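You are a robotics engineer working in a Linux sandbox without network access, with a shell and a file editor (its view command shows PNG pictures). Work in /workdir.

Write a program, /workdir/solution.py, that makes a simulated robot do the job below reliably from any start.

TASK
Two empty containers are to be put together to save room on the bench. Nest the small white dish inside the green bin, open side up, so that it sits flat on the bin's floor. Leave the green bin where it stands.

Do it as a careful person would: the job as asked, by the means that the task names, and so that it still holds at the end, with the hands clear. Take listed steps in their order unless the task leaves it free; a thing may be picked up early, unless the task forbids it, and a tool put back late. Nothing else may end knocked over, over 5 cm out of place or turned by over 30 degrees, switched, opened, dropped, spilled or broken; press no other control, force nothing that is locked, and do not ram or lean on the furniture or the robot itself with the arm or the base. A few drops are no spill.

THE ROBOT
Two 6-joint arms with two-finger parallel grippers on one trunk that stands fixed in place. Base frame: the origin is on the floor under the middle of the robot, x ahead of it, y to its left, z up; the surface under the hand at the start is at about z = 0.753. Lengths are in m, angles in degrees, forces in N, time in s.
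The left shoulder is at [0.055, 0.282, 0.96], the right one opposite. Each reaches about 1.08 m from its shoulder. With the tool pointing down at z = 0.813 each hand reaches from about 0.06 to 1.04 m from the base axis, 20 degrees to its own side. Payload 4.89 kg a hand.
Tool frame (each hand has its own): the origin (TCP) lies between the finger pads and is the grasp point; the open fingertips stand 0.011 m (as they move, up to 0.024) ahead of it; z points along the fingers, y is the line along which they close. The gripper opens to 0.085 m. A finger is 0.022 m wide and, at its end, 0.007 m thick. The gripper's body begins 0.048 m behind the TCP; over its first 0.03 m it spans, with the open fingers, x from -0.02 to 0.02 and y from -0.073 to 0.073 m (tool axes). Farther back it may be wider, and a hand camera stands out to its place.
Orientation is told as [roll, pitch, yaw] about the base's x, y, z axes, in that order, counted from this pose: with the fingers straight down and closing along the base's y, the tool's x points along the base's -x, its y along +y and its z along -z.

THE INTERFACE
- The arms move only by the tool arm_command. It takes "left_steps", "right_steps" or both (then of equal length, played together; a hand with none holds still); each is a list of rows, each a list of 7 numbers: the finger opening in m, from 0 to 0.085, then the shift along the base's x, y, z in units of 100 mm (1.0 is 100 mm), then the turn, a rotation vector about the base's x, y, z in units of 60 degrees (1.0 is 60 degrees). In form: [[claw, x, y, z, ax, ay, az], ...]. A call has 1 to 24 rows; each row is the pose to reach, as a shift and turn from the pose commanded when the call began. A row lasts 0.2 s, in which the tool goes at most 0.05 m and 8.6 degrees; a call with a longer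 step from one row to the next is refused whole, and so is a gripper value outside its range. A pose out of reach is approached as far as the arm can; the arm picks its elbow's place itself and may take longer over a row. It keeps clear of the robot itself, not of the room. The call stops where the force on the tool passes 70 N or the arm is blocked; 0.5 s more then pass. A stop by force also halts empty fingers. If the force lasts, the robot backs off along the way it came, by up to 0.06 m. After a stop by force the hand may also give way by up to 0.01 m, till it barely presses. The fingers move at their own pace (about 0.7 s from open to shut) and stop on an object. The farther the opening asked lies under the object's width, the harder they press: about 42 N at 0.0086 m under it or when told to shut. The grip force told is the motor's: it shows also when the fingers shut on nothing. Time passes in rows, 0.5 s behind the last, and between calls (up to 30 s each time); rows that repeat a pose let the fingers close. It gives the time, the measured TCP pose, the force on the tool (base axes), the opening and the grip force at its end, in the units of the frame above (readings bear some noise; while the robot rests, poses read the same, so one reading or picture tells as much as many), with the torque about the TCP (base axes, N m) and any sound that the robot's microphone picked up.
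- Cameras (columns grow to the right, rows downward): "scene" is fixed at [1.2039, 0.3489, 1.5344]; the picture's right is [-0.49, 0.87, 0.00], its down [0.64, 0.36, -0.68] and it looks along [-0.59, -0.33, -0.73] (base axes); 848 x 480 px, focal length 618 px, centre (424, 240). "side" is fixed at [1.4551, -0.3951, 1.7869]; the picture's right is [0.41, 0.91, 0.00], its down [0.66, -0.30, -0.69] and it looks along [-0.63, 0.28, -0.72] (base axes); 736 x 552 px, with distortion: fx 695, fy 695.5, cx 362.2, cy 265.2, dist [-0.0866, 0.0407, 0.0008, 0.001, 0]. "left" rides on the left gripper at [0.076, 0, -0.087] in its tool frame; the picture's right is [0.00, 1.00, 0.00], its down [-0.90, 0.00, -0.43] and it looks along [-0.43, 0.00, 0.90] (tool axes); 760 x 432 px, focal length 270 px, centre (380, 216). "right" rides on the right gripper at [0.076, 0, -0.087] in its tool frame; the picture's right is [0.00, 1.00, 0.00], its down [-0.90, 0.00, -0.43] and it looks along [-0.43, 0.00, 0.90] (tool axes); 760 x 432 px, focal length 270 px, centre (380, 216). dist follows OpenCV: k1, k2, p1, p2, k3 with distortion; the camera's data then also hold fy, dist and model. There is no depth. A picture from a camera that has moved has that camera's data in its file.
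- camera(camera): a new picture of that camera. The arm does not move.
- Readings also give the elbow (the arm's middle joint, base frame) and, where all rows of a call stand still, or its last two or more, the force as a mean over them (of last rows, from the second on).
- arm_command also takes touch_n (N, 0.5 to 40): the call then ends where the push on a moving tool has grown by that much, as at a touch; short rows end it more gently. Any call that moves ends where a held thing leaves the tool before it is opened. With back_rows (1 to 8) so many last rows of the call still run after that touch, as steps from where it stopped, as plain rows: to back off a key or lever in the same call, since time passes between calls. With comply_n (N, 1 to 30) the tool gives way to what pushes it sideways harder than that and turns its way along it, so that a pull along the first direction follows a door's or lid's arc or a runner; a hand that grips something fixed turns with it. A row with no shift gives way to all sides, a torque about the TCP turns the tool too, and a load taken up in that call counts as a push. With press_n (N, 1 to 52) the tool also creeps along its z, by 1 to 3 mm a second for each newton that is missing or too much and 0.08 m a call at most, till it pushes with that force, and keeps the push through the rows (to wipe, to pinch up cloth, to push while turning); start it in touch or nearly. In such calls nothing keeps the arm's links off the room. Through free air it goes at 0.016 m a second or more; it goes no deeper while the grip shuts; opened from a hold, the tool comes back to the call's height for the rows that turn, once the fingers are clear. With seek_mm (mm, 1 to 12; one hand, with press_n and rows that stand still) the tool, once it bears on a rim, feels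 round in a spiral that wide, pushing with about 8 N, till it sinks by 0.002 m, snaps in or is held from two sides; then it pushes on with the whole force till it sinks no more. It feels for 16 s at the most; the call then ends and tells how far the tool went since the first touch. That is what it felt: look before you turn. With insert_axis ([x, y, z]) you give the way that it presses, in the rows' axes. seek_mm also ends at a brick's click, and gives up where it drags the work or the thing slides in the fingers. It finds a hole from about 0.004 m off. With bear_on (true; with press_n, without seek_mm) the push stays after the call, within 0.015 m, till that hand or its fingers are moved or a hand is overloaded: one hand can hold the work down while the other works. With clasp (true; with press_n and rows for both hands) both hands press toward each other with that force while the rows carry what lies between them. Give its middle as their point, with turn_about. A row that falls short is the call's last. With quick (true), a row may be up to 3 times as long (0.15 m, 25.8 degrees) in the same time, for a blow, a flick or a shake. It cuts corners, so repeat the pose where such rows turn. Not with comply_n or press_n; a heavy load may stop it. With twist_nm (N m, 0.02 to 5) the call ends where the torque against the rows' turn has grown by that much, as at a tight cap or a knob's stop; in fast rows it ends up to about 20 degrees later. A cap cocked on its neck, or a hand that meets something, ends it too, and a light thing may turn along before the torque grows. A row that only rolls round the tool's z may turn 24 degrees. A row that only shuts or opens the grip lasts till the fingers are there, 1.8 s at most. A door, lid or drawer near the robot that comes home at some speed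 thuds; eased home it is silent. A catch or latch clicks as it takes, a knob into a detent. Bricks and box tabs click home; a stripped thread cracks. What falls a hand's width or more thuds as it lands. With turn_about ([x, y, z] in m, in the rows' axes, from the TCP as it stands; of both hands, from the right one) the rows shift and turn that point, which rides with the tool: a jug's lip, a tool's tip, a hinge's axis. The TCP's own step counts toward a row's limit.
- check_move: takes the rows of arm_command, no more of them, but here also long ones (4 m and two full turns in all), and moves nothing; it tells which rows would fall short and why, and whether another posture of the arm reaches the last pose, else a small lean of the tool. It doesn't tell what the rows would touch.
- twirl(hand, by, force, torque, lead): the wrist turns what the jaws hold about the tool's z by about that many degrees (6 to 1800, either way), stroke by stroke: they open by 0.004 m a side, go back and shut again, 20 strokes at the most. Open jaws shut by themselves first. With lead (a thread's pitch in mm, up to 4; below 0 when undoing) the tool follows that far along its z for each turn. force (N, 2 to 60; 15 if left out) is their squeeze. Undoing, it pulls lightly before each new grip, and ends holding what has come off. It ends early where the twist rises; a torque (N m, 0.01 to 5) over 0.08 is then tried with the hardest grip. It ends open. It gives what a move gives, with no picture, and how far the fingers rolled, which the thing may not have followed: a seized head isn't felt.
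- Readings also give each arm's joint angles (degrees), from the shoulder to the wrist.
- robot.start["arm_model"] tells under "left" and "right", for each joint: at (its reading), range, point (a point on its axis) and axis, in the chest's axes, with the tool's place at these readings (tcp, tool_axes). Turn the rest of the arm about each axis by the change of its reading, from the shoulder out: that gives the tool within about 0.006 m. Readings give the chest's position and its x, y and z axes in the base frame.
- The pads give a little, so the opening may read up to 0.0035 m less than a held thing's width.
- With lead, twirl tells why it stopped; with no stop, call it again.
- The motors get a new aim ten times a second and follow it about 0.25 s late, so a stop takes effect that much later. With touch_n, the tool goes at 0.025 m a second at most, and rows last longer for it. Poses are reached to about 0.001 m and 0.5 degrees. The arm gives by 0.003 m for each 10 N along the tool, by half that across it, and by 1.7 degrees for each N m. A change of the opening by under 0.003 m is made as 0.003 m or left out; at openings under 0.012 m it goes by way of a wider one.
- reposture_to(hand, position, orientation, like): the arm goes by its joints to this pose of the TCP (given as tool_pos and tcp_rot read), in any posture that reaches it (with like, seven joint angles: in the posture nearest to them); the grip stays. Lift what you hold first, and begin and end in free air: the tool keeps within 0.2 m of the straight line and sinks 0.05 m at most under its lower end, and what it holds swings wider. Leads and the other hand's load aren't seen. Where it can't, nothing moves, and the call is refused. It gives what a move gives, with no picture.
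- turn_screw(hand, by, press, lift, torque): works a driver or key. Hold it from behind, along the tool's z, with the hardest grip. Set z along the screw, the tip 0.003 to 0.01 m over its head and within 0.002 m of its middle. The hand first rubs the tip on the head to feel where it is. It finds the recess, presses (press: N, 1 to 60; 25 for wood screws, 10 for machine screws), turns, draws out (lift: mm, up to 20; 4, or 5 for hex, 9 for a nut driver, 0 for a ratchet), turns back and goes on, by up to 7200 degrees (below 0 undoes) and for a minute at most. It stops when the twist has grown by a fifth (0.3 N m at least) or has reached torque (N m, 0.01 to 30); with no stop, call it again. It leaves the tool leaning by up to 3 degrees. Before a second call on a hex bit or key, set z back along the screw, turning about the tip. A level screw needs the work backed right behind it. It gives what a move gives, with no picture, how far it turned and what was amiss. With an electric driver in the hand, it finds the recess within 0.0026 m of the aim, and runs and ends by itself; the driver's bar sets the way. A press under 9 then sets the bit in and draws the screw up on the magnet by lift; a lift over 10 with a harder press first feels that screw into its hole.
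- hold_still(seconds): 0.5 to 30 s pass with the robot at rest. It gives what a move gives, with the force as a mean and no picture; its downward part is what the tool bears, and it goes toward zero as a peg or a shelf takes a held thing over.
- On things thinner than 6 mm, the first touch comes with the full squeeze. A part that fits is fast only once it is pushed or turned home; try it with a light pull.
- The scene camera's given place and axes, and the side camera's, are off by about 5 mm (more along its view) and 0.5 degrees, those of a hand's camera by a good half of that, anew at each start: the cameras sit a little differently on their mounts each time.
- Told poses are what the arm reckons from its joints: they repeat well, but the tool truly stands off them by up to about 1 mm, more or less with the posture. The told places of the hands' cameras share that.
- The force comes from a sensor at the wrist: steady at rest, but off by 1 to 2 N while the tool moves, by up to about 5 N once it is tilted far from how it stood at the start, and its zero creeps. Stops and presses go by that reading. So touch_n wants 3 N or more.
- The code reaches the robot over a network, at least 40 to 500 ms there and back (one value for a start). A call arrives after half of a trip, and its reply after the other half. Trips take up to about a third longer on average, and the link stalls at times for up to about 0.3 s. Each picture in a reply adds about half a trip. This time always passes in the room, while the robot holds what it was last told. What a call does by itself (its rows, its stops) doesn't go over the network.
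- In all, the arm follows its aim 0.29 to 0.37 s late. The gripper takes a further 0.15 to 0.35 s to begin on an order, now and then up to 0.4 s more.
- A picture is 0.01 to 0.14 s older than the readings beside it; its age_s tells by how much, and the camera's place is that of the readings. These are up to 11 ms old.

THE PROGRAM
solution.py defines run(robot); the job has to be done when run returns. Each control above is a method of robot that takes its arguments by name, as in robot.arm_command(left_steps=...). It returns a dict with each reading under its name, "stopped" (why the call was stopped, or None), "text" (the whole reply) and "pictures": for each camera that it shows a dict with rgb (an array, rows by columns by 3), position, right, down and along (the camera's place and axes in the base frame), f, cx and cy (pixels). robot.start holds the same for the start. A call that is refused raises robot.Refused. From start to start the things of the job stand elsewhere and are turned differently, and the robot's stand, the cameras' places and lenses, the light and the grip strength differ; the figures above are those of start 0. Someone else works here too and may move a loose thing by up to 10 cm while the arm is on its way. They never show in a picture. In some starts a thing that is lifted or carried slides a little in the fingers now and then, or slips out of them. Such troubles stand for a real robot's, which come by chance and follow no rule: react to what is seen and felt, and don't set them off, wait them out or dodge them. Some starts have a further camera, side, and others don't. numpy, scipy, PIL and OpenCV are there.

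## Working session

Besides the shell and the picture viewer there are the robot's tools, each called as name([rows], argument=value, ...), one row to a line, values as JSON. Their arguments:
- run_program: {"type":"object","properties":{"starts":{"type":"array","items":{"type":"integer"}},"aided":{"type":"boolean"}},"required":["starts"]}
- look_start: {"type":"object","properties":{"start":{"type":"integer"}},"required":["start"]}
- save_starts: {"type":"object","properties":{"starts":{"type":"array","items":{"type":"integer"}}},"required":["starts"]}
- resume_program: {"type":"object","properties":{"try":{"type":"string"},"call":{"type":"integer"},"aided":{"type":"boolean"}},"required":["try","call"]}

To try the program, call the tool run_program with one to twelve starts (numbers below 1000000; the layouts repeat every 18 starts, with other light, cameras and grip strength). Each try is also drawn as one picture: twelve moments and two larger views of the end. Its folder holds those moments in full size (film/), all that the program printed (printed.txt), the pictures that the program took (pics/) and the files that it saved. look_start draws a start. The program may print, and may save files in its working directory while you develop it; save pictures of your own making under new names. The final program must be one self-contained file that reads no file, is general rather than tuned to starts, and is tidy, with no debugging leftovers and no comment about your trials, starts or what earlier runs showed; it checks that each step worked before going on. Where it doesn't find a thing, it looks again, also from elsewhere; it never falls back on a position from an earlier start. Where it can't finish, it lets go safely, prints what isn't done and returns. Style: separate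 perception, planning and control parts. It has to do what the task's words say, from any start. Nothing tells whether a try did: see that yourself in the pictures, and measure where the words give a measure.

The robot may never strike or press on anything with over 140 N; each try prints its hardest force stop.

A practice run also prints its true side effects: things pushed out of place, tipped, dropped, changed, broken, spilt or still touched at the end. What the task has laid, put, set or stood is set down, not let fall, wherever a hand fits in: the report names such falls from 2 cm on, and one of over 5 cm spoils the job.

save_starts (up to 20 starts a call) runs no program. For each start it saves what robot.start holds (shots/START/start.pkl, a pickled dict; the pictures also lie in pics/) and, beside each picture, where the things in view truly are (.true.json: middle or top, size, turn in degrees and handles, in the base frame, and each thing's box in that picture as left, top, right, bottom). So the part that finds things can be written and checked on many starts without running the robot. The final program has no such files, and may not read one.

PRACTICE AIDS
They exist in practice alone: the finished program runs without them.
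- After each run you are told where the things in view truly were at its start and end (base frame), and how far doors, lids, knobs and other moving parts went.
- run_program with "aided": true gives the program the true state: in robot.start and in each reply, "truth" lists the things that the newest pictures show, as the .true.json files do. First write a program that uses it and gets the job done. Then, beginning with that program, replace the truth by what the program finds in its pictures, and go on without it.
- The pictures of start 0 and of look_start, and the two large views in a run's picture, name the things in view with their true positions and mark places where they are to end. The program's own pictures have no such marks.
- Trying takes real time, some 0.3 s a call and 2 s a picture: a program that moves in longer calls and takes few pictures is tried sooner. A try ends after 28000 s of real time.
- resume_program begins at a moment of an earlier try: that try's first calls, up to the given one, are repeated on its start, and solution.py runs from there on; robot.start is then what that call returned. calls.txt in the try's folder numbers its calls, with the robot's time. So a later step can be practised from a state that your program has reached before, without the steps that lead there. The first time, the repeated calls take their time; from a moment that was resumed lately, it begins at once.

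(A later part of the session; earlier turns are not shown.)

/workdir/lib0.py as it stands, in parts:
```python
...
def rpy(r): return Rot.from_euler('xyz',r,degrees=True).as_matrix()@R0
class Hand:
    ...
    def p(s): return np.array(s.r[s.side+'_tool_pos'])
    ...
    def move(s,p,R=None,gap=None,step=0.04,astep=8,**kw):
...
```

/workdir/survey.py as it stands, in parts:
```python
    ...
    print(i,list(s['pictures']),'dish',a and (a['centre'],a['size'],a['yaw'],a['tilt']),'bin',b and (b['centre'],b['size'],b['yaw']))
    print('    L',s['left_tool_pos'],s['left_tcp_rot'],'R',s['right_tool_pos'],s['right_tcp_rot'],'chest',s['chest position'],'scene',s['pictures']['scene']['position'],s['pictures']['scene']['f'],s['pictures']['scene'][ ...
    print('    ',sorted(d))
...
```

View /workdir/pics/a.png

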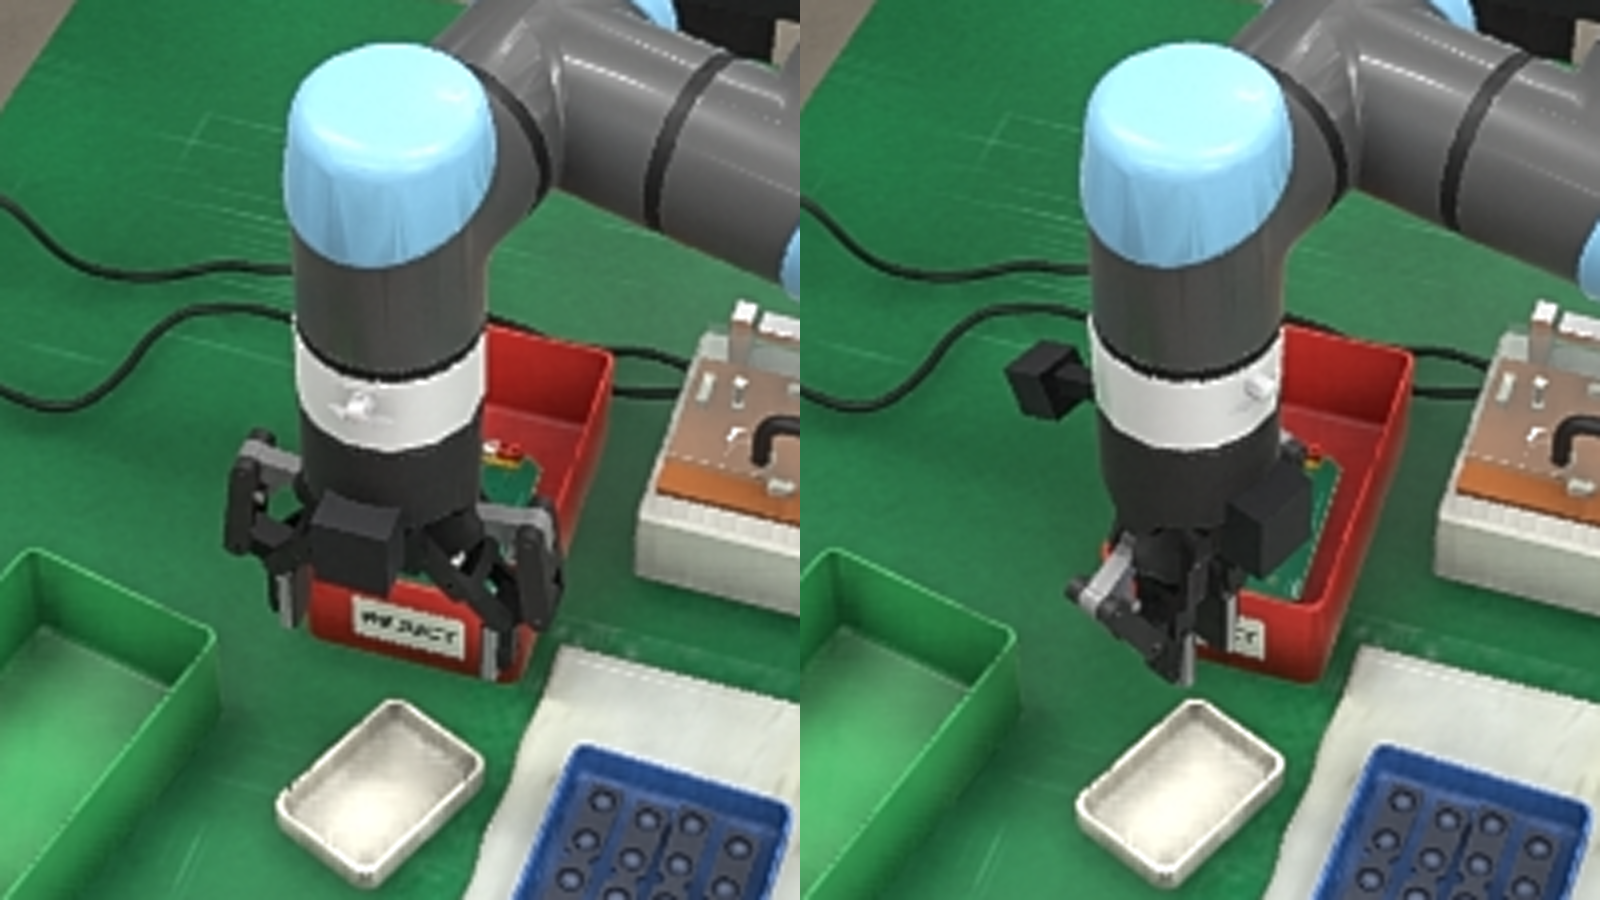

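View /workdir/pics/b.png

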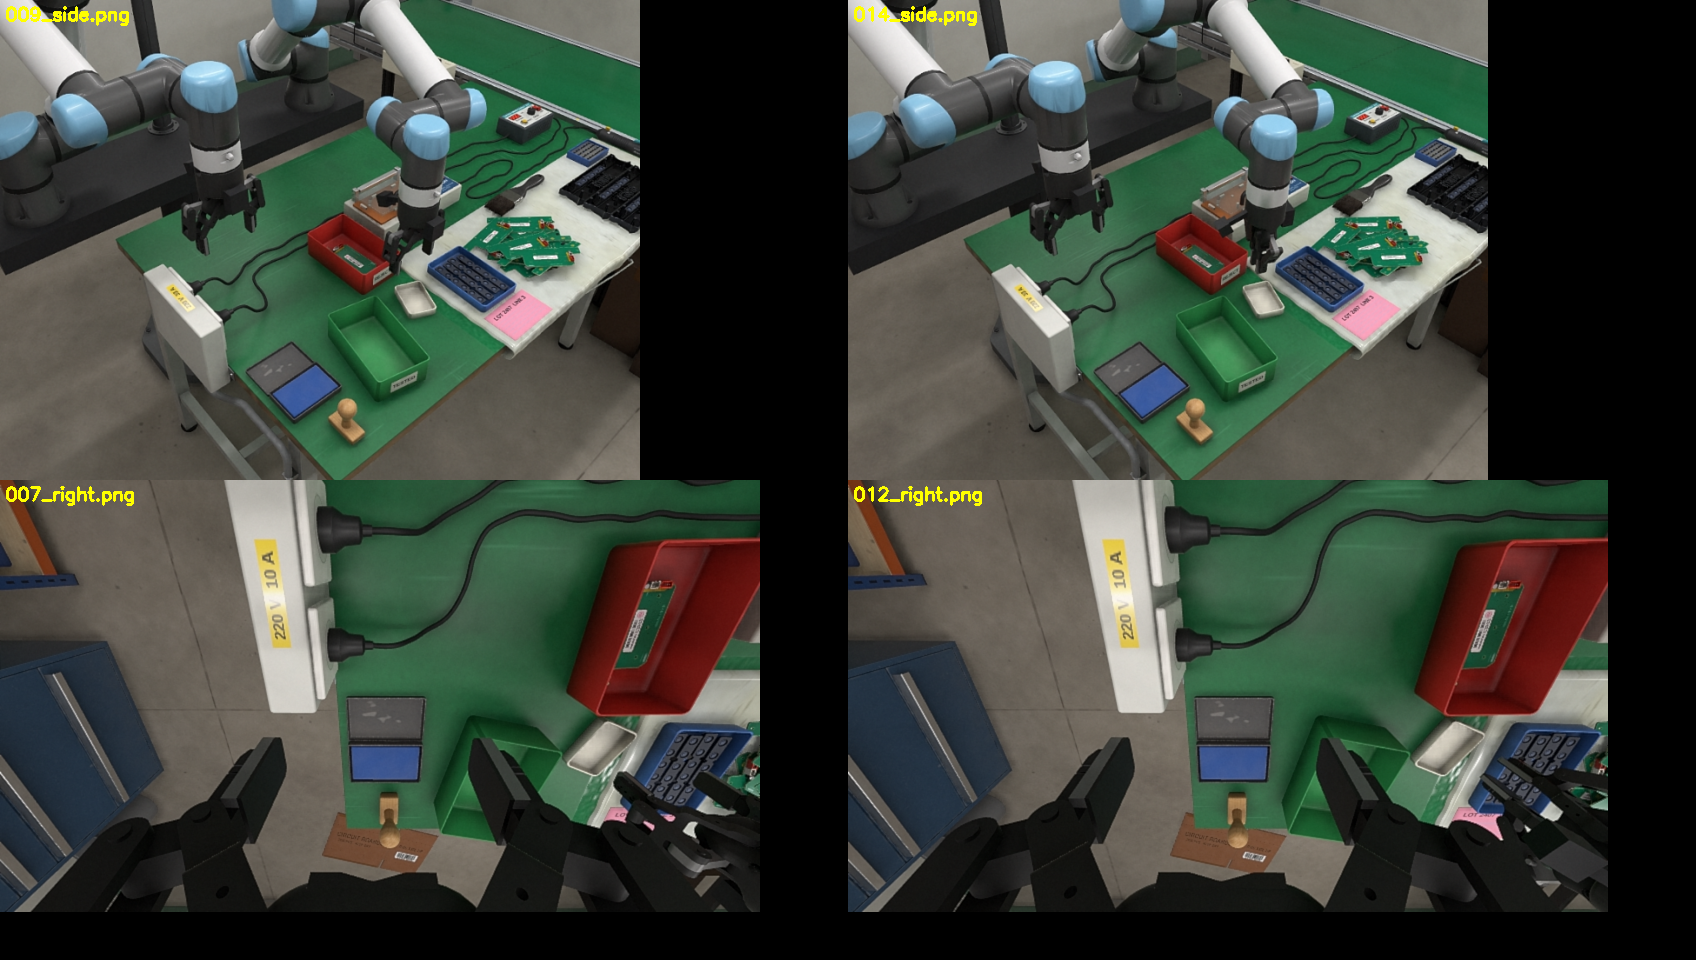

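```bash
cd /workdir; cat > reach.py <<'E'
import json,glob,numpy as np
def truth(i):
    d={}
    for f in glob.glob(f'shots/{i}/pics/*.true.json'):
        for t in json.load(open(f))['things']:
            d.setdefault(t['name'],{}).update(t)
    return d
def ext(side,p,z):
    s=1 if side=='L' else -1
    W=p-0.2417*z; b=np.array([0.06,0.42*s,0.96]); v=W-b
    r=np.hypot(v[0],v[1]); a=np.arctan2(v[1],v[0])+s*np.arcsin(0.134/r)
    f=np.array([np.cos(a),np.sin(a),0]); n=np.array([-f[1],f[0],0])
    a5=np.cross(z,n); a5/=np.linalg.norm(a5)
    w=v-0.1*a5
    return np.hypot(w@f,w[2])
if __name__=='__main__':
  for i in range(18):
    t=truth(i); d=np.array(t['screw dish']['centre'][:2]); a=np.radians(t['screw dish']['yaw'])
    b=np.array(t['green tested bin']['top'][:2]); ba=np.radians(t['green tested bin']['yaw']+90)
    bu=np.array([np.cos(ba),np.sin(ba)]); bu*=np.sign(bu[0])
    u=np.array([np.cos(a),np.sin(a)]); 
    D=np.array([0,0,-1.])
    out=f'{i:2d} dish {d} {t["screw dish"]["yaw"]%180:4.0f} bin {b} '
    for s in 'LR':
        out+=f'| {s} ends '+' '.join(f'{ext(s,np.array([*(d+k*u*0.041),0.782]),D):.3f}' for k in (1,-1))+f' ctr {ext(s,np.array([*d,0.778]),D):.3f} bin {ext(s,np.array([*(b-bu*0.025),0.782]),D):.3f} hi {ext(s,np.array([*(b-bu*0.025),0.855]),D):.3f}'
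    print(out)
E
python3 reach.py
cat lib0.py > solution.py; cat >> solution.py <<'E'
def run(robot):
    L=Hand(robot,'left');Rr=Hand(robot,'right')
    def shot(c): return robot.camera(camera=c)
    L.move([0.62,0.10,1.05],rpy([0,0,0]))
    Rr.move([0.62,-0.2,1.12],rpy([0,0,0]))
    Rr.move([0.66,-0.10,1.12],rpy([85,0,0]))
    shot('right')
    for yaw,gap in [(0,0.014),(90,0.014),(90,0.0),(90,0.072),(90,0.085),(135,0.014)]:
        L.move([0.62,0.10,1.05],rpy([0,0,yaw]),gap=gap); L.move([0.62,0.10,1.05],rpy([0,0,yaw]),gap=gap)
        shot('right')
E
```

```text
 0 dish [0.918 0.07 ]   39 bin [ 0.828 -0.106] | L ends 0.800 0.840 ctr 0.819 bin 0.805 hi 0.815| R ends 0.841 0.922 ctr 0.881 bin 0.697 hi 0.708
 1 dish [ 0.923 -0.014]  152 bin [ 0.893 -0.154] | L ends 0.900 0.818 ctr 0.859 bin 0.885 hi 0.893| R ends 0.872 0.823 ctr 0.846 bin 0.743 hi 0.752
 2 dish [ 0.917 -0.018]  155 bin [ 0.85 -0.15] | L ends 0.814 0.897 ctr 0.855 bin 0.847 hi 0.856| R ends 0.814 0.866 ctr 0.839 bin 0.703 hi 0.713
 3 dish [0.898 0.023]  112 bin [ 0.9 -0.1] | L ends 0.790 0.851 ctr 0.820 bin 0.860 hi 0.868| R ends 0.846 0.837 ctr 0.840 bin 0.768 hi 0.777
 4 dish [ 0.914 -0.03 ]   44 bin [ 0.749 -0.092] | L ends 0.872 0.846 ctr 0.858 bin 0.727 hi 0.737| R ends 0.871 0.793 ctr 0.831 bin 0.635 hi 0.646
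 5 dish [0.757 0.086]  116 bin [ 0.8  -0.05] | L ends 0.697 0.632 ctr 0.664 bin 0.748 hi 0.758| R ends 0.747 0.762 ctr 0.753 bin 0.697 hi 0.707
 6 dish [ 0.888 -0.02 ]  108 bin [ 0.829 -0.148] | L ends 0.801 0.861 ctr 0.830 bin 0.828 hi 0.836| R ends 0.819 0.808 ctr 0.812 bin 0.685 hi 0.695
 7 dish [0.87  0.072]   49 bin [ 0.8  -0.05] | L ends 0.787 0.762 ctr 0.774 bin 0.748 hi 0.758| R ends 0.880 0.801 ctr 0.840 bin 0.697 hi 0.707
 8 dish [0.915 0.054]  144 bin [ 0.912 -0.089] | L ends 0.783 0.863 ctr 0.823 bin 0.864 hi 0.872| R ends 0.854 0.889 ctr 0.870 bin 0.784 hi 0.793
 9 dish [0.899 0.073]  178 bin [ 0.929 -0.093] | L ends 0.839 0.762 ctr 0.800 bin 0.878 hi 0.887| R ends 0.901 0.832 ctr 0.866 bin 0.800 hi 0.809
10 dish [0.971 0.078]   90 bin [ 0.9  -0.05] | L ends 0.881 0.852 ctr 0.866 bin 0.834 hi 0.842| R ends 0.913 0.952 ctr 0.931 bin 0.788 hi 0.797
11 dish [0.875 0.057]   69 bin [ 0.8 -0.1] | L ends 0.788 0.783 ctr 0.784 bin 0.776 hi 0.786| R ends 0.805 0.870 ctr 0.837 bin 0.675 hi 0.686
12 dish [0.822 0.07 ]  157 bin [ 0.87  -0.089] | L ends 0.772 0.689 ctr 0.730 bin 0.826 hi 0.835| R ends 0.822 0.776 ctr 0.798 bin 0.747 hi 0.756
13 dish [ 0.869 -0.043]    9 bin [ 0.85 -0.15] | L ends 0.857 0.793 ctr 0.825 bin 0.847 hi 0.856| R ends 0.825 0.745 ctr 0.785 bin 0.703 hi 0.713
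14 dish [0.822 0.067]   71 bin [ 0.887 -0.106] | L ends 0.729 0.737 ctr 0.731 bin 0.853 hi 0.862| R ends 0.830 0.765 ctr 0.797 bin 0.753 hi 0.762
15 dish [0.922 0.059]   46 bin [ 0.891 -0.089] | L ends 0.813 0.843 ctr 0.827 bin 0.844 hi 0.852| R ends 0.840 0.919 ctr 0.879 bin 0.767 hi 0.776
16 dish [0.834 0.066]   11 bin [ 0.931 -0.066] | L ends 0.777 0.710 ctr 0.743 bin 0.871 hi 0.880| R ends 0.845 0.768 ctr 0.806 bin 0.808 hi 0.817
17 dish [0.867 0.064]  177 bin [ 0.851 -0.062] | L ends 0.813 0.736 ctr 0.774 bin 0.799 hi 0.808| R ends 0.868 0.800 ctr 0.834 bin 0.737 hi 0.747
```

run_program(starts=[12])

```text
start 12: the program ran to its end; ended at 30 s after 22 calls; force stops 0; side effects: none; picture: runs/003_start12/film.png
truly, at the start (base frame, m): screw dish middle [0.822, 0.07, 0.762], turned -23.0 degrees; green tested bin top [0.87, -0.089, 0.755], turned 78.0 degrees; supply mains plug middle [0.555, -0.288, 0.819], turned 180.0 degrees; tester lid middle [0.589, 0.238, 0.834], turned to -0.0 degrees (shut 0.0, open 100.0); tester mains plug middle [0.655, -0.288, 0.819], turned 180.0 degrees; test button middle [0.598, 0.355, 0.807], slid to -0.0 (shut 0.0, open 0.004); tester power switch middle [0.599, 0.393, 0.808], turned to -12.0 degrees (shut -12.0, open 12.0); tester mains cord middle [0.575, -0.077, 0.766]; circuit board tester middle [0.588, 0.28, 0.796], turned 90.0 degrees; supply mains cord middle [0.512, 0.241, 0.761]; red reject bin middle [0.65, 0.055, 0.783], turned 91.0 degrees; circuit board middle [0.651, 0.055, 0.762], turned -177.0 degrees; circuit board middle [0.801, 0.346, 0.771], turned 96.0 degrees
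truly, at the end (base frame, m): screw dish middle [0.822, 0.07, 0.762], turned -23.0 degrees; green tested bin top [0.87, -0.089, 0.755], turned 78.0 degrees; tester lid middle [0.589, 0.238, 0.834], turned to -0.0 degrees (shut 0.0, open 100.0); red reject bin middle [0.65, 0.055, 0.783], turned 91.0 degrees; circuit board middle [0.651, 0.055, 0.762], turned -177.0 degrees; circuit board tester middle [0.588, 0.28, 0.796], turned 90.0 degrees; tester mains cord middle [0.575, -0.077, 0.766]; supply mains cord middle [0.512, 0.241, 0.761]; test button middle [0.598, 0.355, 0.807], slid to -0.0 (shut 0.0, open 0.004); tester mains plug middle [0.655, -0.288, 0.819], turned 180.0 degrees; supply mains plug middle [0.555, -0.288, 0.819], turned 180.0 degrees; silicone key strip middle [0.857, 0.167, 0.768], turned 177.0 degrees; silicone key strip middle [0.861, 0.189, 0.768], turned 177.0 degrees; tester power switch middle [0.599, 0.393, 0.808], turned to -12.0 degrees (shut -12.0, open 12.0); silicone key strip middle [0.857, 0.211, 0.768], turned 179.0 degrees; key strip tray middle [0.86, 0.2, 0.771], turned 88.0 degrees
truly, parts that move: tester lid turns from 0 (shut) to 100 (open) degrees: -0 at the start, -0 to -0 on the way, -0 at the end; test button slides from 0 (shut) to 4 (open) mm: -0 at the start, -0 to -0 on the way, -0 at the end; tester power switch turns from -12 (shut) to 12 (open) degrees: -12 at the start, -12 to -12 on the way, -12 at the end
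left -> [0.62 0.1  1.05] at [0.6197 0.0996 1.05  ] [0.1, 0.0, -0.1] gap 0.0851 F [-0.8, 1.0, 0.2] None [] t 2.1
right -> [ 0.62 -0.2   1.12] at [ 0.6198 -0.2006  1.1199] [0.0, 0.2, 0.0] gap 0.0851 F [0.1, -0.2, -0.5] None [] t 3.7
right -> [ 0.66 -0.1   1.12] at [ 0.6598 -0.0998  1.1203] [85.1, 0.0, -0.1] gap 0.0851 F [1.9, -3.3, -2.7] None [] t 7.1
left -> [0.62 0.1  1.05] at [0.6202 0.1    1.0497] [0.0, 0.0, -0.1] gap 0.014 F [-0.4, 0.5, 0.3] None [] t 9.4
left -> [0.62 0.1  1.05] at [0.6202 0.1    1.0497] [0.0, 0.0, -0.1] gap 0.014 F [-0.5, 0.7, 0.2] None [] t 10.6
left -> [0.62 0.1  1.05] at [0.6207 0.0999 1.0506] [0.1, 0.0, 90.4] gap 0.014 F [-0.9, 0.5, 0.8] None [] t 14.4
left -> [0.62 0.1  1.05] at [0.619  0.1005 1.0495] [-0.4, -0.2, 89.8] gap 0.014 F [-0.6, 0.2, 0.7] None [] t 15.6
left -> [0.62 0.1  1.05] at [0.6204 0.1    1.0506] [0.2, 0.0, 89.9] gap 0.0 F [-0.3, 0.4, 0.5] None [] t 17.8
left -> [0.62 0.1  1.05] at [0.6205 0.1001 1.0496] [0.2, 0.0, 89.9] gap 0.0 F [-0.3, 0.7, 0.8] None [] t 19.0
left -> [0.62 0.1  1.05] at [0.6191 0.1002 1.0503] [-0.3, 0.2, 90.4] gap 0.0717 F [0.2, 0.9, 0.1] None [] t 21.3
left -> [0.62 0.1  1.05] at [0.6205 0.0993 1.0505] [-0.2, -0.3, 89.9] gap 0.0717 F [0.3, -0.1, 0.3] None [] t 22.5
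left -> [0.62 0.1  1.05] at [0.6201 0.1002 1.0494] [0.2, 0.4, 89.9] gap 0.0851 F [0.3, 0.6, 0.4] None [] t 24.9
left -> [0.62 0.1  1.05] at [0.6199 0.1003 1.0505] [0.4, -0.1, 89.9] gap 0.0851 F [-0.4, 0.8, 0.5] None [] t 26.1
left -> [0.62 0.1  1.05] at [0.6197 0.1001 1.0498] [-0.4, -0.1, 135.1] gap 0.014 F [-0.2, 0.7, -0.1] None [] t 28.8
left -> [0.62 0.1  1.05] at [0.6199 0.0989 1.0498] [0.3, 0.1, 135.0] gap 0.014 F [-0.9, 0.2, 0.0] None [] t 29.9
```

```bash
cd /workdir; ls runs/003_start12/pics/*png; python3 - <<'E'
import cv2,numpy as np,json,glob
from lib0 import *
fs=sorted(glob.glob('runs/003_start12/pics/*_right.png'))[1:]
out=[]
# rectify onto the plane y=0.10 (through the gripper axis); 3 px per mm
for f in [fs[1],fs[2],fs[3],fs[4]]:
    c=json.load(open(f[:-3]+'json'));im=cv2.imread(f)
    xs=np.arange(-120,120,1/3)/1000; zs=np.arange(180,-40,-1/3)/1000
    X,Z=np.meshgrid(xs,zs);P=np.stack([0.62+X,0.1+0*X,1.05+Z],-1)-c['position']
    d=P@c['along'];u=c['cx']+c['f']*(P@c['right'])/d;v=c['cy']+c['f']*(P@c['down'])/d
    o=cv2.remap(im,u.astype('f')-.5,v.astype('f')-.5,cv2.INTER_CUBIC)
    o=(255*(o/255.)**0.55).astype(np.uint8)
    for k in range(-120,120,20):
        cv2.line(o,((k+120)*3,0),((k+120)*3,660),(0,200,255),1);cv2.putText(o,str(k),((k+120)*3+2,652),0,.4,(0,0,255),1)
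    for k in range(-40,180,20):
        cv2.line(o,(0,(180-k)*3),(720,(180-k)*3),(0,200,255),1);cv2.putText(o,str(k),(2,(180-k)*3-2),0,.4,(0,0,255),1)
    out.append(o)
cv2.imwrite('pics/a.png',np.vstack([np.hstack(out[:2]),np.hstack(out[2:])]))
E
```

```text
runs/003_start12/pics/000_left.png
runs/003_start12/pics/000_right.png
runs/003_start12/pics/000_scene.png
runs/003_start12/pics/000_side.png
runs/003_start12/pics/005_right.png
runs/003_start12/pics/008_right.png
runs/003_start12/pics/012_right.png
runs/003_start12/pics/015_right.png
runs/003_start12/pics/019_right.png
runs/003_start12/pics/022_right.png
runs/003_start12/pics/026_right.png
```

View /workdir/pics/a.png

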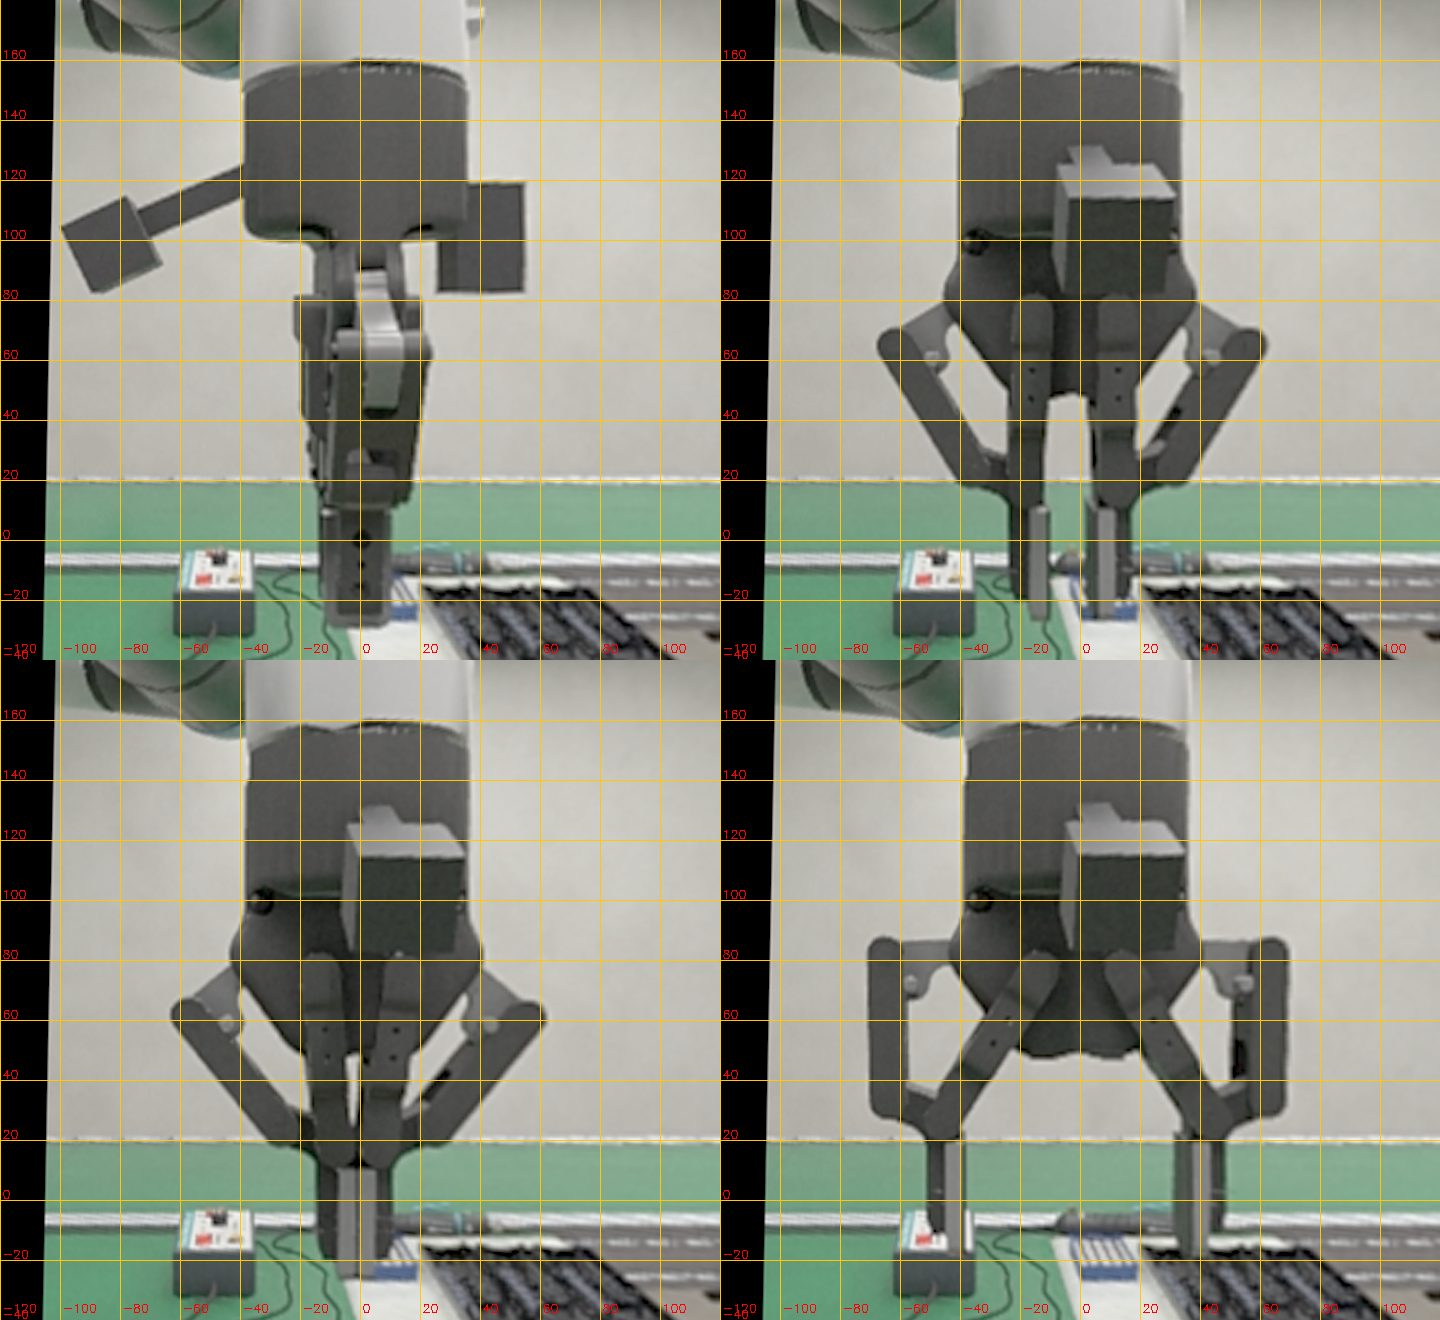

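```bash
mkdir -p /workdir/src; cd /workdir; cat > src/a_head.py <<'E'
"""Nest the small white dish, open side up, flat on the floor of the green bin.

The dish is pinched by one wall, which needs little room beside it and inside the bin.
The tool may lean about its closing line to reach far out while the dish stays level.
Lengths are in metres, angles in radians and poses are 4 x 4 matrices in the base frame.
"""
from dataclasses import dataclass
from itertools import product

import cv2
import numpy as np
from scipy import ndimage, optimize
from scipy.spatial.transform import Rotation

BENCH_Z = 0.753
UP = np.array([0.0, 0.0, 1.0])
TOOL_DOWN = np.diag([-1.0, 1.0, -1.0])


# ------------------------------------------------------------------------------ geometry

def make_pose(position, rotation=np.eye(3)):
    pose = np.eye(4)
    pose[:3, :3], pose[:3, 3] = rotation, position
    return pose


def turn(vector):
    return Rotation.from_rotvec(vector).as_matrix()


def flat_pose(x, y, yaw, z=BENCH_Z):
    return make_pose([x, y, z], turn(UP * yaw))


def shifted(pose, shift):
    return make_pose(pose[:3, 3] + shift, pose[:3, :3])


def transform(pose, points):
    return points @ pose[:3, :3].T + pose[:3, 3]


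def yaw_of(pose):
    return np.arctan2(pose[1, 0], pose[0, 0])


def tilt_of(pose):
    return np.arccos(np.clip(pose[2, 2], -1, 1))


def angle_between(a, b):
    return Rotation.from_matrix(a[:3, :3].T @ b[:3, :3]).magnitude()


@dataclass(frozen=True)
class Tub:
    """An open box with round corners. Its frame lies in the middle of its underside, x lengthwise."""
    length: float
    width: float
    height: float
    corner: float
    wall: float

    def distance(self, points):
        """Sideways distance of points (tub frame) from the outer wall, below zero inside."""
        q = np.abs(points[..., :2]) - [self.length / 2 - self.corner, self.width / 2 - self.corner]
        return np.linalg.norm(np.maximum(q, 0), axis=-1) + np.minimum(q.max(axis=-1), 0) - self.corner

    def outline(self, z, inset=0.0, spacing=0.003):
        """Points round the wall at height z, and their outward normals."""
        a, b = self.length / 2 - self.corner, self.width / 2 - self.corner
        core = np.array([[a, -b, z], [a, b, z], [-a, b, z], [-a, -b, z]])
        points, angles = [], []
        for k in range(4):
            begin, end = core[k], core[(k + 1) % 4]
            straight = max(1, round(np.linalg.norm(end - begin) / spacing))
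            bend = max(2, round(self.corner * np.pi / 2 / spacing))
            points += [*np.linspace(begin, end, straight, endpoint=False), *[end] * bend]
            angles += [k] * straight + [k + i / bend for i in range(bend)]
        angles = np.array(angles) * np.pi / 2
        normals = np.stack([np.cos(angles), np.sin(angles), 0 * angles], axis=1)
        return np.array(points) + normals * (self.corner - inset), normals

    def rim(self, spacing=0.003):
        return self.outline(self.height, self.wall / 2, spacing)

    def shell(self):
        return np.vstack([self.outline(z, spacing=0.006)[0] for z in (0.0, self.height)])


DISH = Tub(length=0.085, width=0.060, height=0.018, corner=0.008, wall=0.002)
BIN = Tub(length=0.180, width=0.110, height=0.060, corner=0.010, wall=0.002)
FLOOR_THICKNESS = 0.002


@dataclass
class Scene:
    """What is known of the bench: poses of the dish and the bins, and room left by other things."""
    dish: np.ndarray = None
    bin: np.ndarray = None
    red_bin: np.ndarray = None
    clutter: object = None

    def in_bin(self, dish):
        return BIN.distance(transform(np.linalg.inv(self.bin), dish[:3, 3])) < 0

E
cat > src/c_plan.py <<'E'

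# ------------------------------------------------------------------------------ planning

PINCH_OPENING = 0.018       # between the pads as they go down over the wall
RELEASE_OPENING = 0.013
TIP_AHEAD = 0.0245          # of the TCP, with the fingers nearly shut
PAD_HALF_WIDTH = 0.011
TIP_HEIGHT = 0.0045         # of the lowest fingertip corner over the dish's underside
LEANS = np.radians([-12, -6, 0, 6, 12, 17, 22])     # above zero the hand camera rises
LEAN_LIMITS = np.radians([-15, 27])
CARRY_HEIGHT = BIN.height + 0.016
CLUTTER_HEIGHT = 0.03
MIN_ROOM = 0.004
MAX_SPIN = np.radians(168)
MIN_SLACK = 0.004           # what is kept of the arm's full stretch


class ArmModel:
    """Tells how near a tool pose brings an arm to its full stretch and to the end of its last joint."""

    def __init__(self, start, side):
        model = start["arm_model"][side]
        axes, origin = np.array(start["chest axes"]), np.array(start["chest position"])
        point = np.array(model["point"]) @ axes + origin
        tcp = np.array(model["tcp"]) @ axes + origin
        across, forward, along = (np.array(model["axis"]) @ axes)[[1, 5, 6]]
        self.side = side
        self.base = point[0]
        self.tool_length = abs((point[5] - tcp) @ along)
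        self.wrist_length = abs((point[6] - point[5]) @ forward)
        self.offset = (point[6] - self.base) @ across
        self.full_stretch = sum(np.linalg.norm(np.cross(point[b] - point[a], across)) for a, b in ((1, 3), (3, 4)))

    def _wrist(self, poses):
        along = poses[..., :3, 2]
        centre = poses[..., :3, 3] - self.tool_length * along - self.base
        radius = np.hypot(centre[..., 0], centre[..., 1])
        heading = np.arctan2(centre[..., 1], centre[..., 0]) - np.arcsin(self.offset / radius)
        across = np.stack([-np.sin(heading), np.cos(heading), 0 * heading], axis=-1)
        link = np.cross(along, across)
        link /= np.linalg.norm(link, axis=-1, keepdims=True)
        return centre - self.wrist_length * link - self.offset * across, link

    def slack(self, poses):
        return self.full_stretch - np.linalg.norm(self._wrist(poses)[0], axis=-1)

    def spin(self, poses):
        link = self._wrist(poses)[1]
        return np.arctan2(-(link * poses[..., :3, 1]).sum(-1), -(link * poses[..., :3, 0]).sum(-1))

    def reaches(self, poses):
        return (self.slack(poses) >= MIN_SLACK) & (np.abs(self.spin(poses)) <= MAX_SPIN)

    def with_spin(self, pose, spin):
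        return pose @ make_pose(np.zeros(3), turn(UP * (self.spin(pose) - spin)))


def finger_points(opening):
    """Points on the outer edges of the nearly shut fingers and their links, in the tool frame."""
    half = opening / 2
    profile = np.array([[0.011, half + 0.007, TIP_AHEAD], [0.011, half + 0.013, 0.019], [0.011, half + 0.013, -0.010],
                        [0.016, half + 0.031, -0.018], [0.018, 0.063 + half / 3, -0.061], [0.020, 0.063, -0.085]])
    edge = np.vstack([np.linspace(a, b, 12) for a, b in zip(profile, profile[1:])])
    return np.vstack([edge * [sx, sy, 1] for sx in (1, -1) for sy in (1, -1)])


def footprint(points, height):
    """The outline, seen from above, of those points that lie under the height."""
    low = points[points[:, 2] < height, :2].astype(np.float32)
    hull = cv2.convexHull(low)[:, 0].astype(float)
    return np.column_stack([hull, np.zeros(len(hull))])


def densify(polygon, spacing=0.003):
    return np.vstack([np.linspace(a, b, int(np.linalg.norm(b - a) / spacing) + 1, endpoint=False)
                      for a, b in zip(polygon, np.roll(polygon, -1, axis=0))])


@dataclass
class Grasp:
    """The tool's pose in the dish's frame, with a cost for leaning and for pinching off centre."""
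    tool: np.ndarray
    cost: float = 0.0


def wall_pinches():
    walls = [(sign * np.eye(3)[0], DISH.length / 2, 0.007) for sign in (1, -1)]
    walls += [(sign * np.eye(3)[1], DISH.width / 2, 0.018) for sign in (1, -1)]
    grasps = []
    for (normal, half, play), slide, flip, lean in product(walls, (0, -1, 1), (1, -1), LEANS):
        closing = flip * normal
        rotation = np.column_stack([np.cross(closing, -UP), closing, -UP]) @ turn([0, lean, 0])
        tip = normal * (half - DISH.wall / 2) + np.cross(UP, normal) * slide * play
        tip[2] = TIP_HEIGHT + PAD_HALF_WIDTH * abs(np.sin(lean))
        cost = 0.6 * (lean / LEANS[-1]) ** 2 + 0.25 * abs(slide)
        grasps.append(Grasp(make_pose(tip - TIP_AHEAD * rotation[:, 2], rotation), cost))
    return grasps


def shortfall(value, wanted):
    return np.maximum(1 - value / wanted, 0) ** 2


def reach_cost(arm, tools, lift):
    """Cost of tool poses that are come to from straight above; infinite if out of reach."""
    raised = tools.copy()
    raised[..., 2, 3] += lift
    cost = shortfall(arm.slack(raised), 0.025) + shortfall(np.pi - np.abs(arm.spin(tools)), 0.7)
    return np.where(arm.reaches(tools) & arm.reaches(raised), cost, np.inf)


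def lift_for(dish):
    return BENCH_Z + CARRY_HEIGHT - transform(dish, DISH.shell())[:, 2].min()


def pick_cost(arm, grasp, scene):
    tool = scene.dish @ grasp.tool
    cost = float(reach_cost(arm, tool, lift_for(scene.dish)))
    if not np.isfinite(cost):
        return cost
    fingers = transform(tool, finger_points(PINCH_OPENING))
    outline = densify(footprint(fingers, BENCH_Z + BIN.height + MIN_ROOM))
    room = np.inf
    for tub in (scene.bin, scene.red_bin):
        if tub is not None:
            distance = BIN.distance(transform(np.linalg.inv(tub), outline))
            inside = BIN.distance(transform(np.linalg.inv(tub), scene.dish[:3, 3])) < 0
            room = min(room, -distance.max() - BIN.wall if inside else distance.min())
    if room < MIN_ROOM:
        return np.inf
    if scene.clutter is not None:
        cost += shortfall(scene.clutter.room(footprint(fingers, BENCH_Z + CLUTTER_HEIGHT)), 0.008)
    return cost + grasp.cost + 3 * shortfall(room, 0.018)


SEATS = np.array([flat_pose(u, v, np.radians(quarter + skew), FLOOR_THICKNESS)
                  for u in np.linspace(-0.05, 0.05, 21) for v in np.linspace(-0.015, 0.015, 7)
                  for quarter in (0, 90, 180, 270) for skew in (-10, 0, 10)])


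def best_seat(arm, grasp, bin_pose, coming_from):
    """The dish's best pose on the bin's floor (bin frame) for this hold on it, and its cost."""
    load = np.vstack([transform(grasp.tool, finger_points(RELEASE_OPENING)), DISH.shell()])
    outline = footprint(load, BIN.height + MIN_ROOM)
    placed = outline @ SEATS[:, :3, :3].transpose(0, 2, 1) + SEATS[:, None, :3, 3]
    room = -BIN.distance(placed).max(axis=1) - BIN.wall
    seats, room = SEATS[room >= MIN_ROOM], room[room >= MIN_ROOM]
    if not len(seats):
        return None, np.inf
    tools = bin_pose @ seats @ grasp.tool
    cost = (reach_cost(arm, tools, CARRY_HEIGHT) + 4 * shortfall(room, 0.022)
            + 0.12 * np.abs(arm.spin(tools) - arm.spin(coming_from)))
    best = np.argmin(cost)
    return seats[best], cost[best]


def free_path(arm, begin, end, count=40):
    """Tool poses from begin to end that turn the way the last joint allows."""
    swing = np.cross(begin[:3, 2], end[:3, 2])
    swing *= np.arccos(np.clip(begin[:3, 2] @ end[:3, 2], -1, 1)) / max(np.linalg.norm(swing), 1e-9)
    path = []
    for t in np.linspace(0, 1, count):
        pose = make_pose((1 - t) * begin[:3, 3] + t * end[:3, 3], turn(t * swing) @ begin[:3, :3])
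        path.append(arm.with_spin(pose, (1 - t) * arm.spin(begin) + t * arm.spin(end)))
    return path


def carry_path(arm, begin, end, count=40):
    """Tool poses that keep a held thing level, bowed towards the arm's base as far as the reach needs."""
    change = end[:3, :3] @ begin[:3, :3].T
    yaw = np.arctan2(change[1, 0] - change[0, 1], change[0, 0] + change[1, 1])
    yaw += 2 * np.pi * np.round((arm.spin(end) - arm.spin(begin) - yaw) / (2 * np.pi))
    rest = Rotation.from_matrix(turn(-UP * yaw) @ change).as_rotvec()
    inward = (arm.base - begin[:3, 3]) * [1, 1, 0]
    inward /= np.linalg.norm(inward)
    for bow in np.arange(0, 0.13, 0.015):
        path = [make_pose((1 - t) * begin[:3, 3] + t * end[:3, 3] + bow * np.sin(np.pi * t) * inward,
                          turn(t * yaw * UP) @ turn(t * rest) @ begin[:3, :3]) for t in np.linspace(0, 1, count)]
        slack = arm.slack(np.array(path))
        if slack.min() >= min(MIN_SLACK, slack[0], slack[-1]):
            return path, bow
    return None, np.inf


@dataclass
class Plan:
    arm: ArmModel
    grasp: Grasp
    seat: np.ndarray
    cost: float


def plan_with(arm, grasp, scene, bound=np.inf):
    """The plan for this arm and grasp, or None if it is impossible or costs more than the bound."""
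    cost = pick_cost(arm, grasp, scene)
    if cost >= bound:
        return None
    lifted = shifted(scene.dish @ grasp.tool, UP * lift_for(scene.dish))
    seat, seat_cost = best_seat(arm, grasp, scene.bin, lifted)
    cost += seat_cost
    if cost >= bound:
        return None
    cost += 8 * carry_path(arm, lifted, shifted(scene.bin @ seat @ grasp.tool, UP * CARRY_HEIGHT))[1]
    return Plan(arm, grasp, seat, cost) if cost < bound else None


def make_plan(arms, scene):
    best = None
    for grasp, arm in product(sorted(wall_pinches(), key=lambda g: g.cost), arms):
        best = plan_with(arm, grasp, scene, best.cost if best else np.inf) or best
    return best

E
cat > tplan.py <<'E'
import pickle,time,sys
exec(open('src/a_head.py').read()+open('src/c_plan.py').read())
from reach import truth
def scene_of(i):
    t=truth(i);d=t['screw dish'];b=t['green tested bin'];r=t.get('red reject bin',dict(centre=[.65,.055],yaw=91))
    return Scene(flat_pose(*d['centre'][:2],np.radians(d['yaw'])),flat_pose(*b['top'][:2],np.radians(b['yaw']+90)),flat_pose(*r['centre'][:2],np.radians(r['yaw']+90)))
def desc(p,sc):
    if p is None: return 'NONE'
    g=p.grasp.tool;tool=sc.dish@g;pl=sc.bin@p.seat@g
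    load=np.vstack([transform(g,finger_points(RELEASE_OPENING)),DISH.shell()]);room=-BIN.distance(transform(p.seat,footprint(load,.064))).max()-BIN.wall
    bow=carry_path(p.arm,shifted(tool,UP*CARRY_HEIGHT),shifted(pl,UP*CARRY_HEIGHT))[1]
    return f"{p.arm.side:5s} {'end ' if abs(g[0,1])>.5 else 'side'} lean {np.degrees(np.arcsin(g[2,0])):5.0f} cost {p.cost:.2f} slack {p.arm.slack(shifted(tool,UP*CARRY_HEIGHT)):.3f} {p.arm.slack(shifted(pl,UP*CARRY_HEIGHT)):.3f} spin {np.degrees(p.arm.spin(tool)):5.0f} {np.degrees(p.arm.spin(pl)):5.0f} room {room:.3f} bow {bow:.3f}"
if __name__=='__main__':
  for i in range(18):
    s=pickle.load(open(f'shots/{i}/start.pkl','rb'));arms=[ArmModel(s,k) for k in ('right','left')]
    if i==0:
        for a in arms:
            print(vars(a))
            T=make_pose([.8,0,.8],turn(UP*1.)@TOOL_DOWN);print(np.degrees(a.spin(T)),np.degrees(a.spin(a.with_spin(T,.3))),a.slack(T), make_pose([0,0,0],TOOL_DOWN@turn([0,.2,0]))[:3,0])
    sc=scene_of(i);t=time.time();p=make_plan(arms,sc);print(i,desc(p,sc),f'{time.time()-t:.1f}s')
E
python3 tplan.py
```

```text
{'side': 'right', 'base': array([ 0.0601, -0.4201,  0.9599]), 'tool_length': np.float64(0.24211058000000021), 'wrist_length': np.float64(0.10006531999999999), 'offset': np.float64(0.13406002999999997), 'full_stretch': np.float64(0.8169855138317973)}
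36.77412695806183 17.188733853924695 0.07228255897558411 [-0.98006658  0.          0.19866933]
{'side': 'left', 'base': array([0.0601, 0.4199, 0.9599]), 'tool_length': np.float64(0.24197575000000002), 'wrist_length': np.float64(0.09990247999999996), 'offset': np.float64(-0.13409837999999996), 'full_stretch': np.float64(0.8170047512748101)}
77.80204245981156 17.18873385392469 0.07226027509482891 [-0.98006658  0.          0.19866933]
0 left  end  lean    -6 cost 0.22 slack 0.033 0.019 spin   -36   -55 room 0.019 bow 0.000 0.4s
1 right end  lean   -12 cost 0.28 slack 0.032 0.071 spin    45    86 room 0.020 bow 0.000 0.3s
2 right end  lean     6 cost 0.23 slack 0.017 0.104 spin  -133   -98 room 0.020 bow 0.000 0.3s
3 right end  lean   -12 cost 0.44 slack 0.018 0.051 spin    -0    81 room 0.020 bow 0.000 0.5s
4 left  end  lean    22 cost 0.95 slack 0.030 0.075 spin   150    98 room 0.017 bow 0.000 0.5s
5 left  end  lean     6 cost 0.22 slack 0.153 0.067 spin    38   112 room 0.020 bow 0.000 0.6s
6 right end  lean    -6 cost 0.33 slack 0.017 0.125 spin    -2    77 room 0.020 bow 0.000 0.4s
7 left  end  lean    -6 cost 0.14 slack 0.047 0.039 spin   -30   -68 room 0.020 bow 0.000 0.4s
8 right end  lean    17 cost 0.59 slack 0.027 0.046 spin  -148  -101 room 0.019 bow 0.000 0.5s
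9 right end  lean    17 cost 0.49 slack 0.020 0.044 spin  -112  -112 room 0.019 bow 0.000 0.5s
10 NONE 0.2s
11 left  end  lean    -6 cost 0.25 slack 0.048 0.040 spin    -3   -64 room 0.020 bow 0.000 0.4s
12 right end  lean    12 cost 0.24 slack 0.031 0.057 spin  -133  -112 room 0.020 bow 0.000 0.5s
13 right end  lean     0 cost 0.02 slack 0.062 0.095 spin    82    80 room 0.020 bow 0.000 0.3s
14 right end  lean     0 cost 0.14 slack 0.042 0.045 spin   139    83 room 0.020 bow 0.000 0.5s
15 right side lean    17 cost 1.91 slack 0.013 0.086 spin  -156  -114 room 0.010 bow 0.000 0.5s
16 right end  lean    17 cost 1.55 slack 0.068 0.018 spin   -99  -100 room 0.017 bow 0.000 1.0s
17 right end  lean    -6 cost 0.10 slack 0.024 0.071 spin    65    81 room 0.020 bow 0.000 0.4s
```

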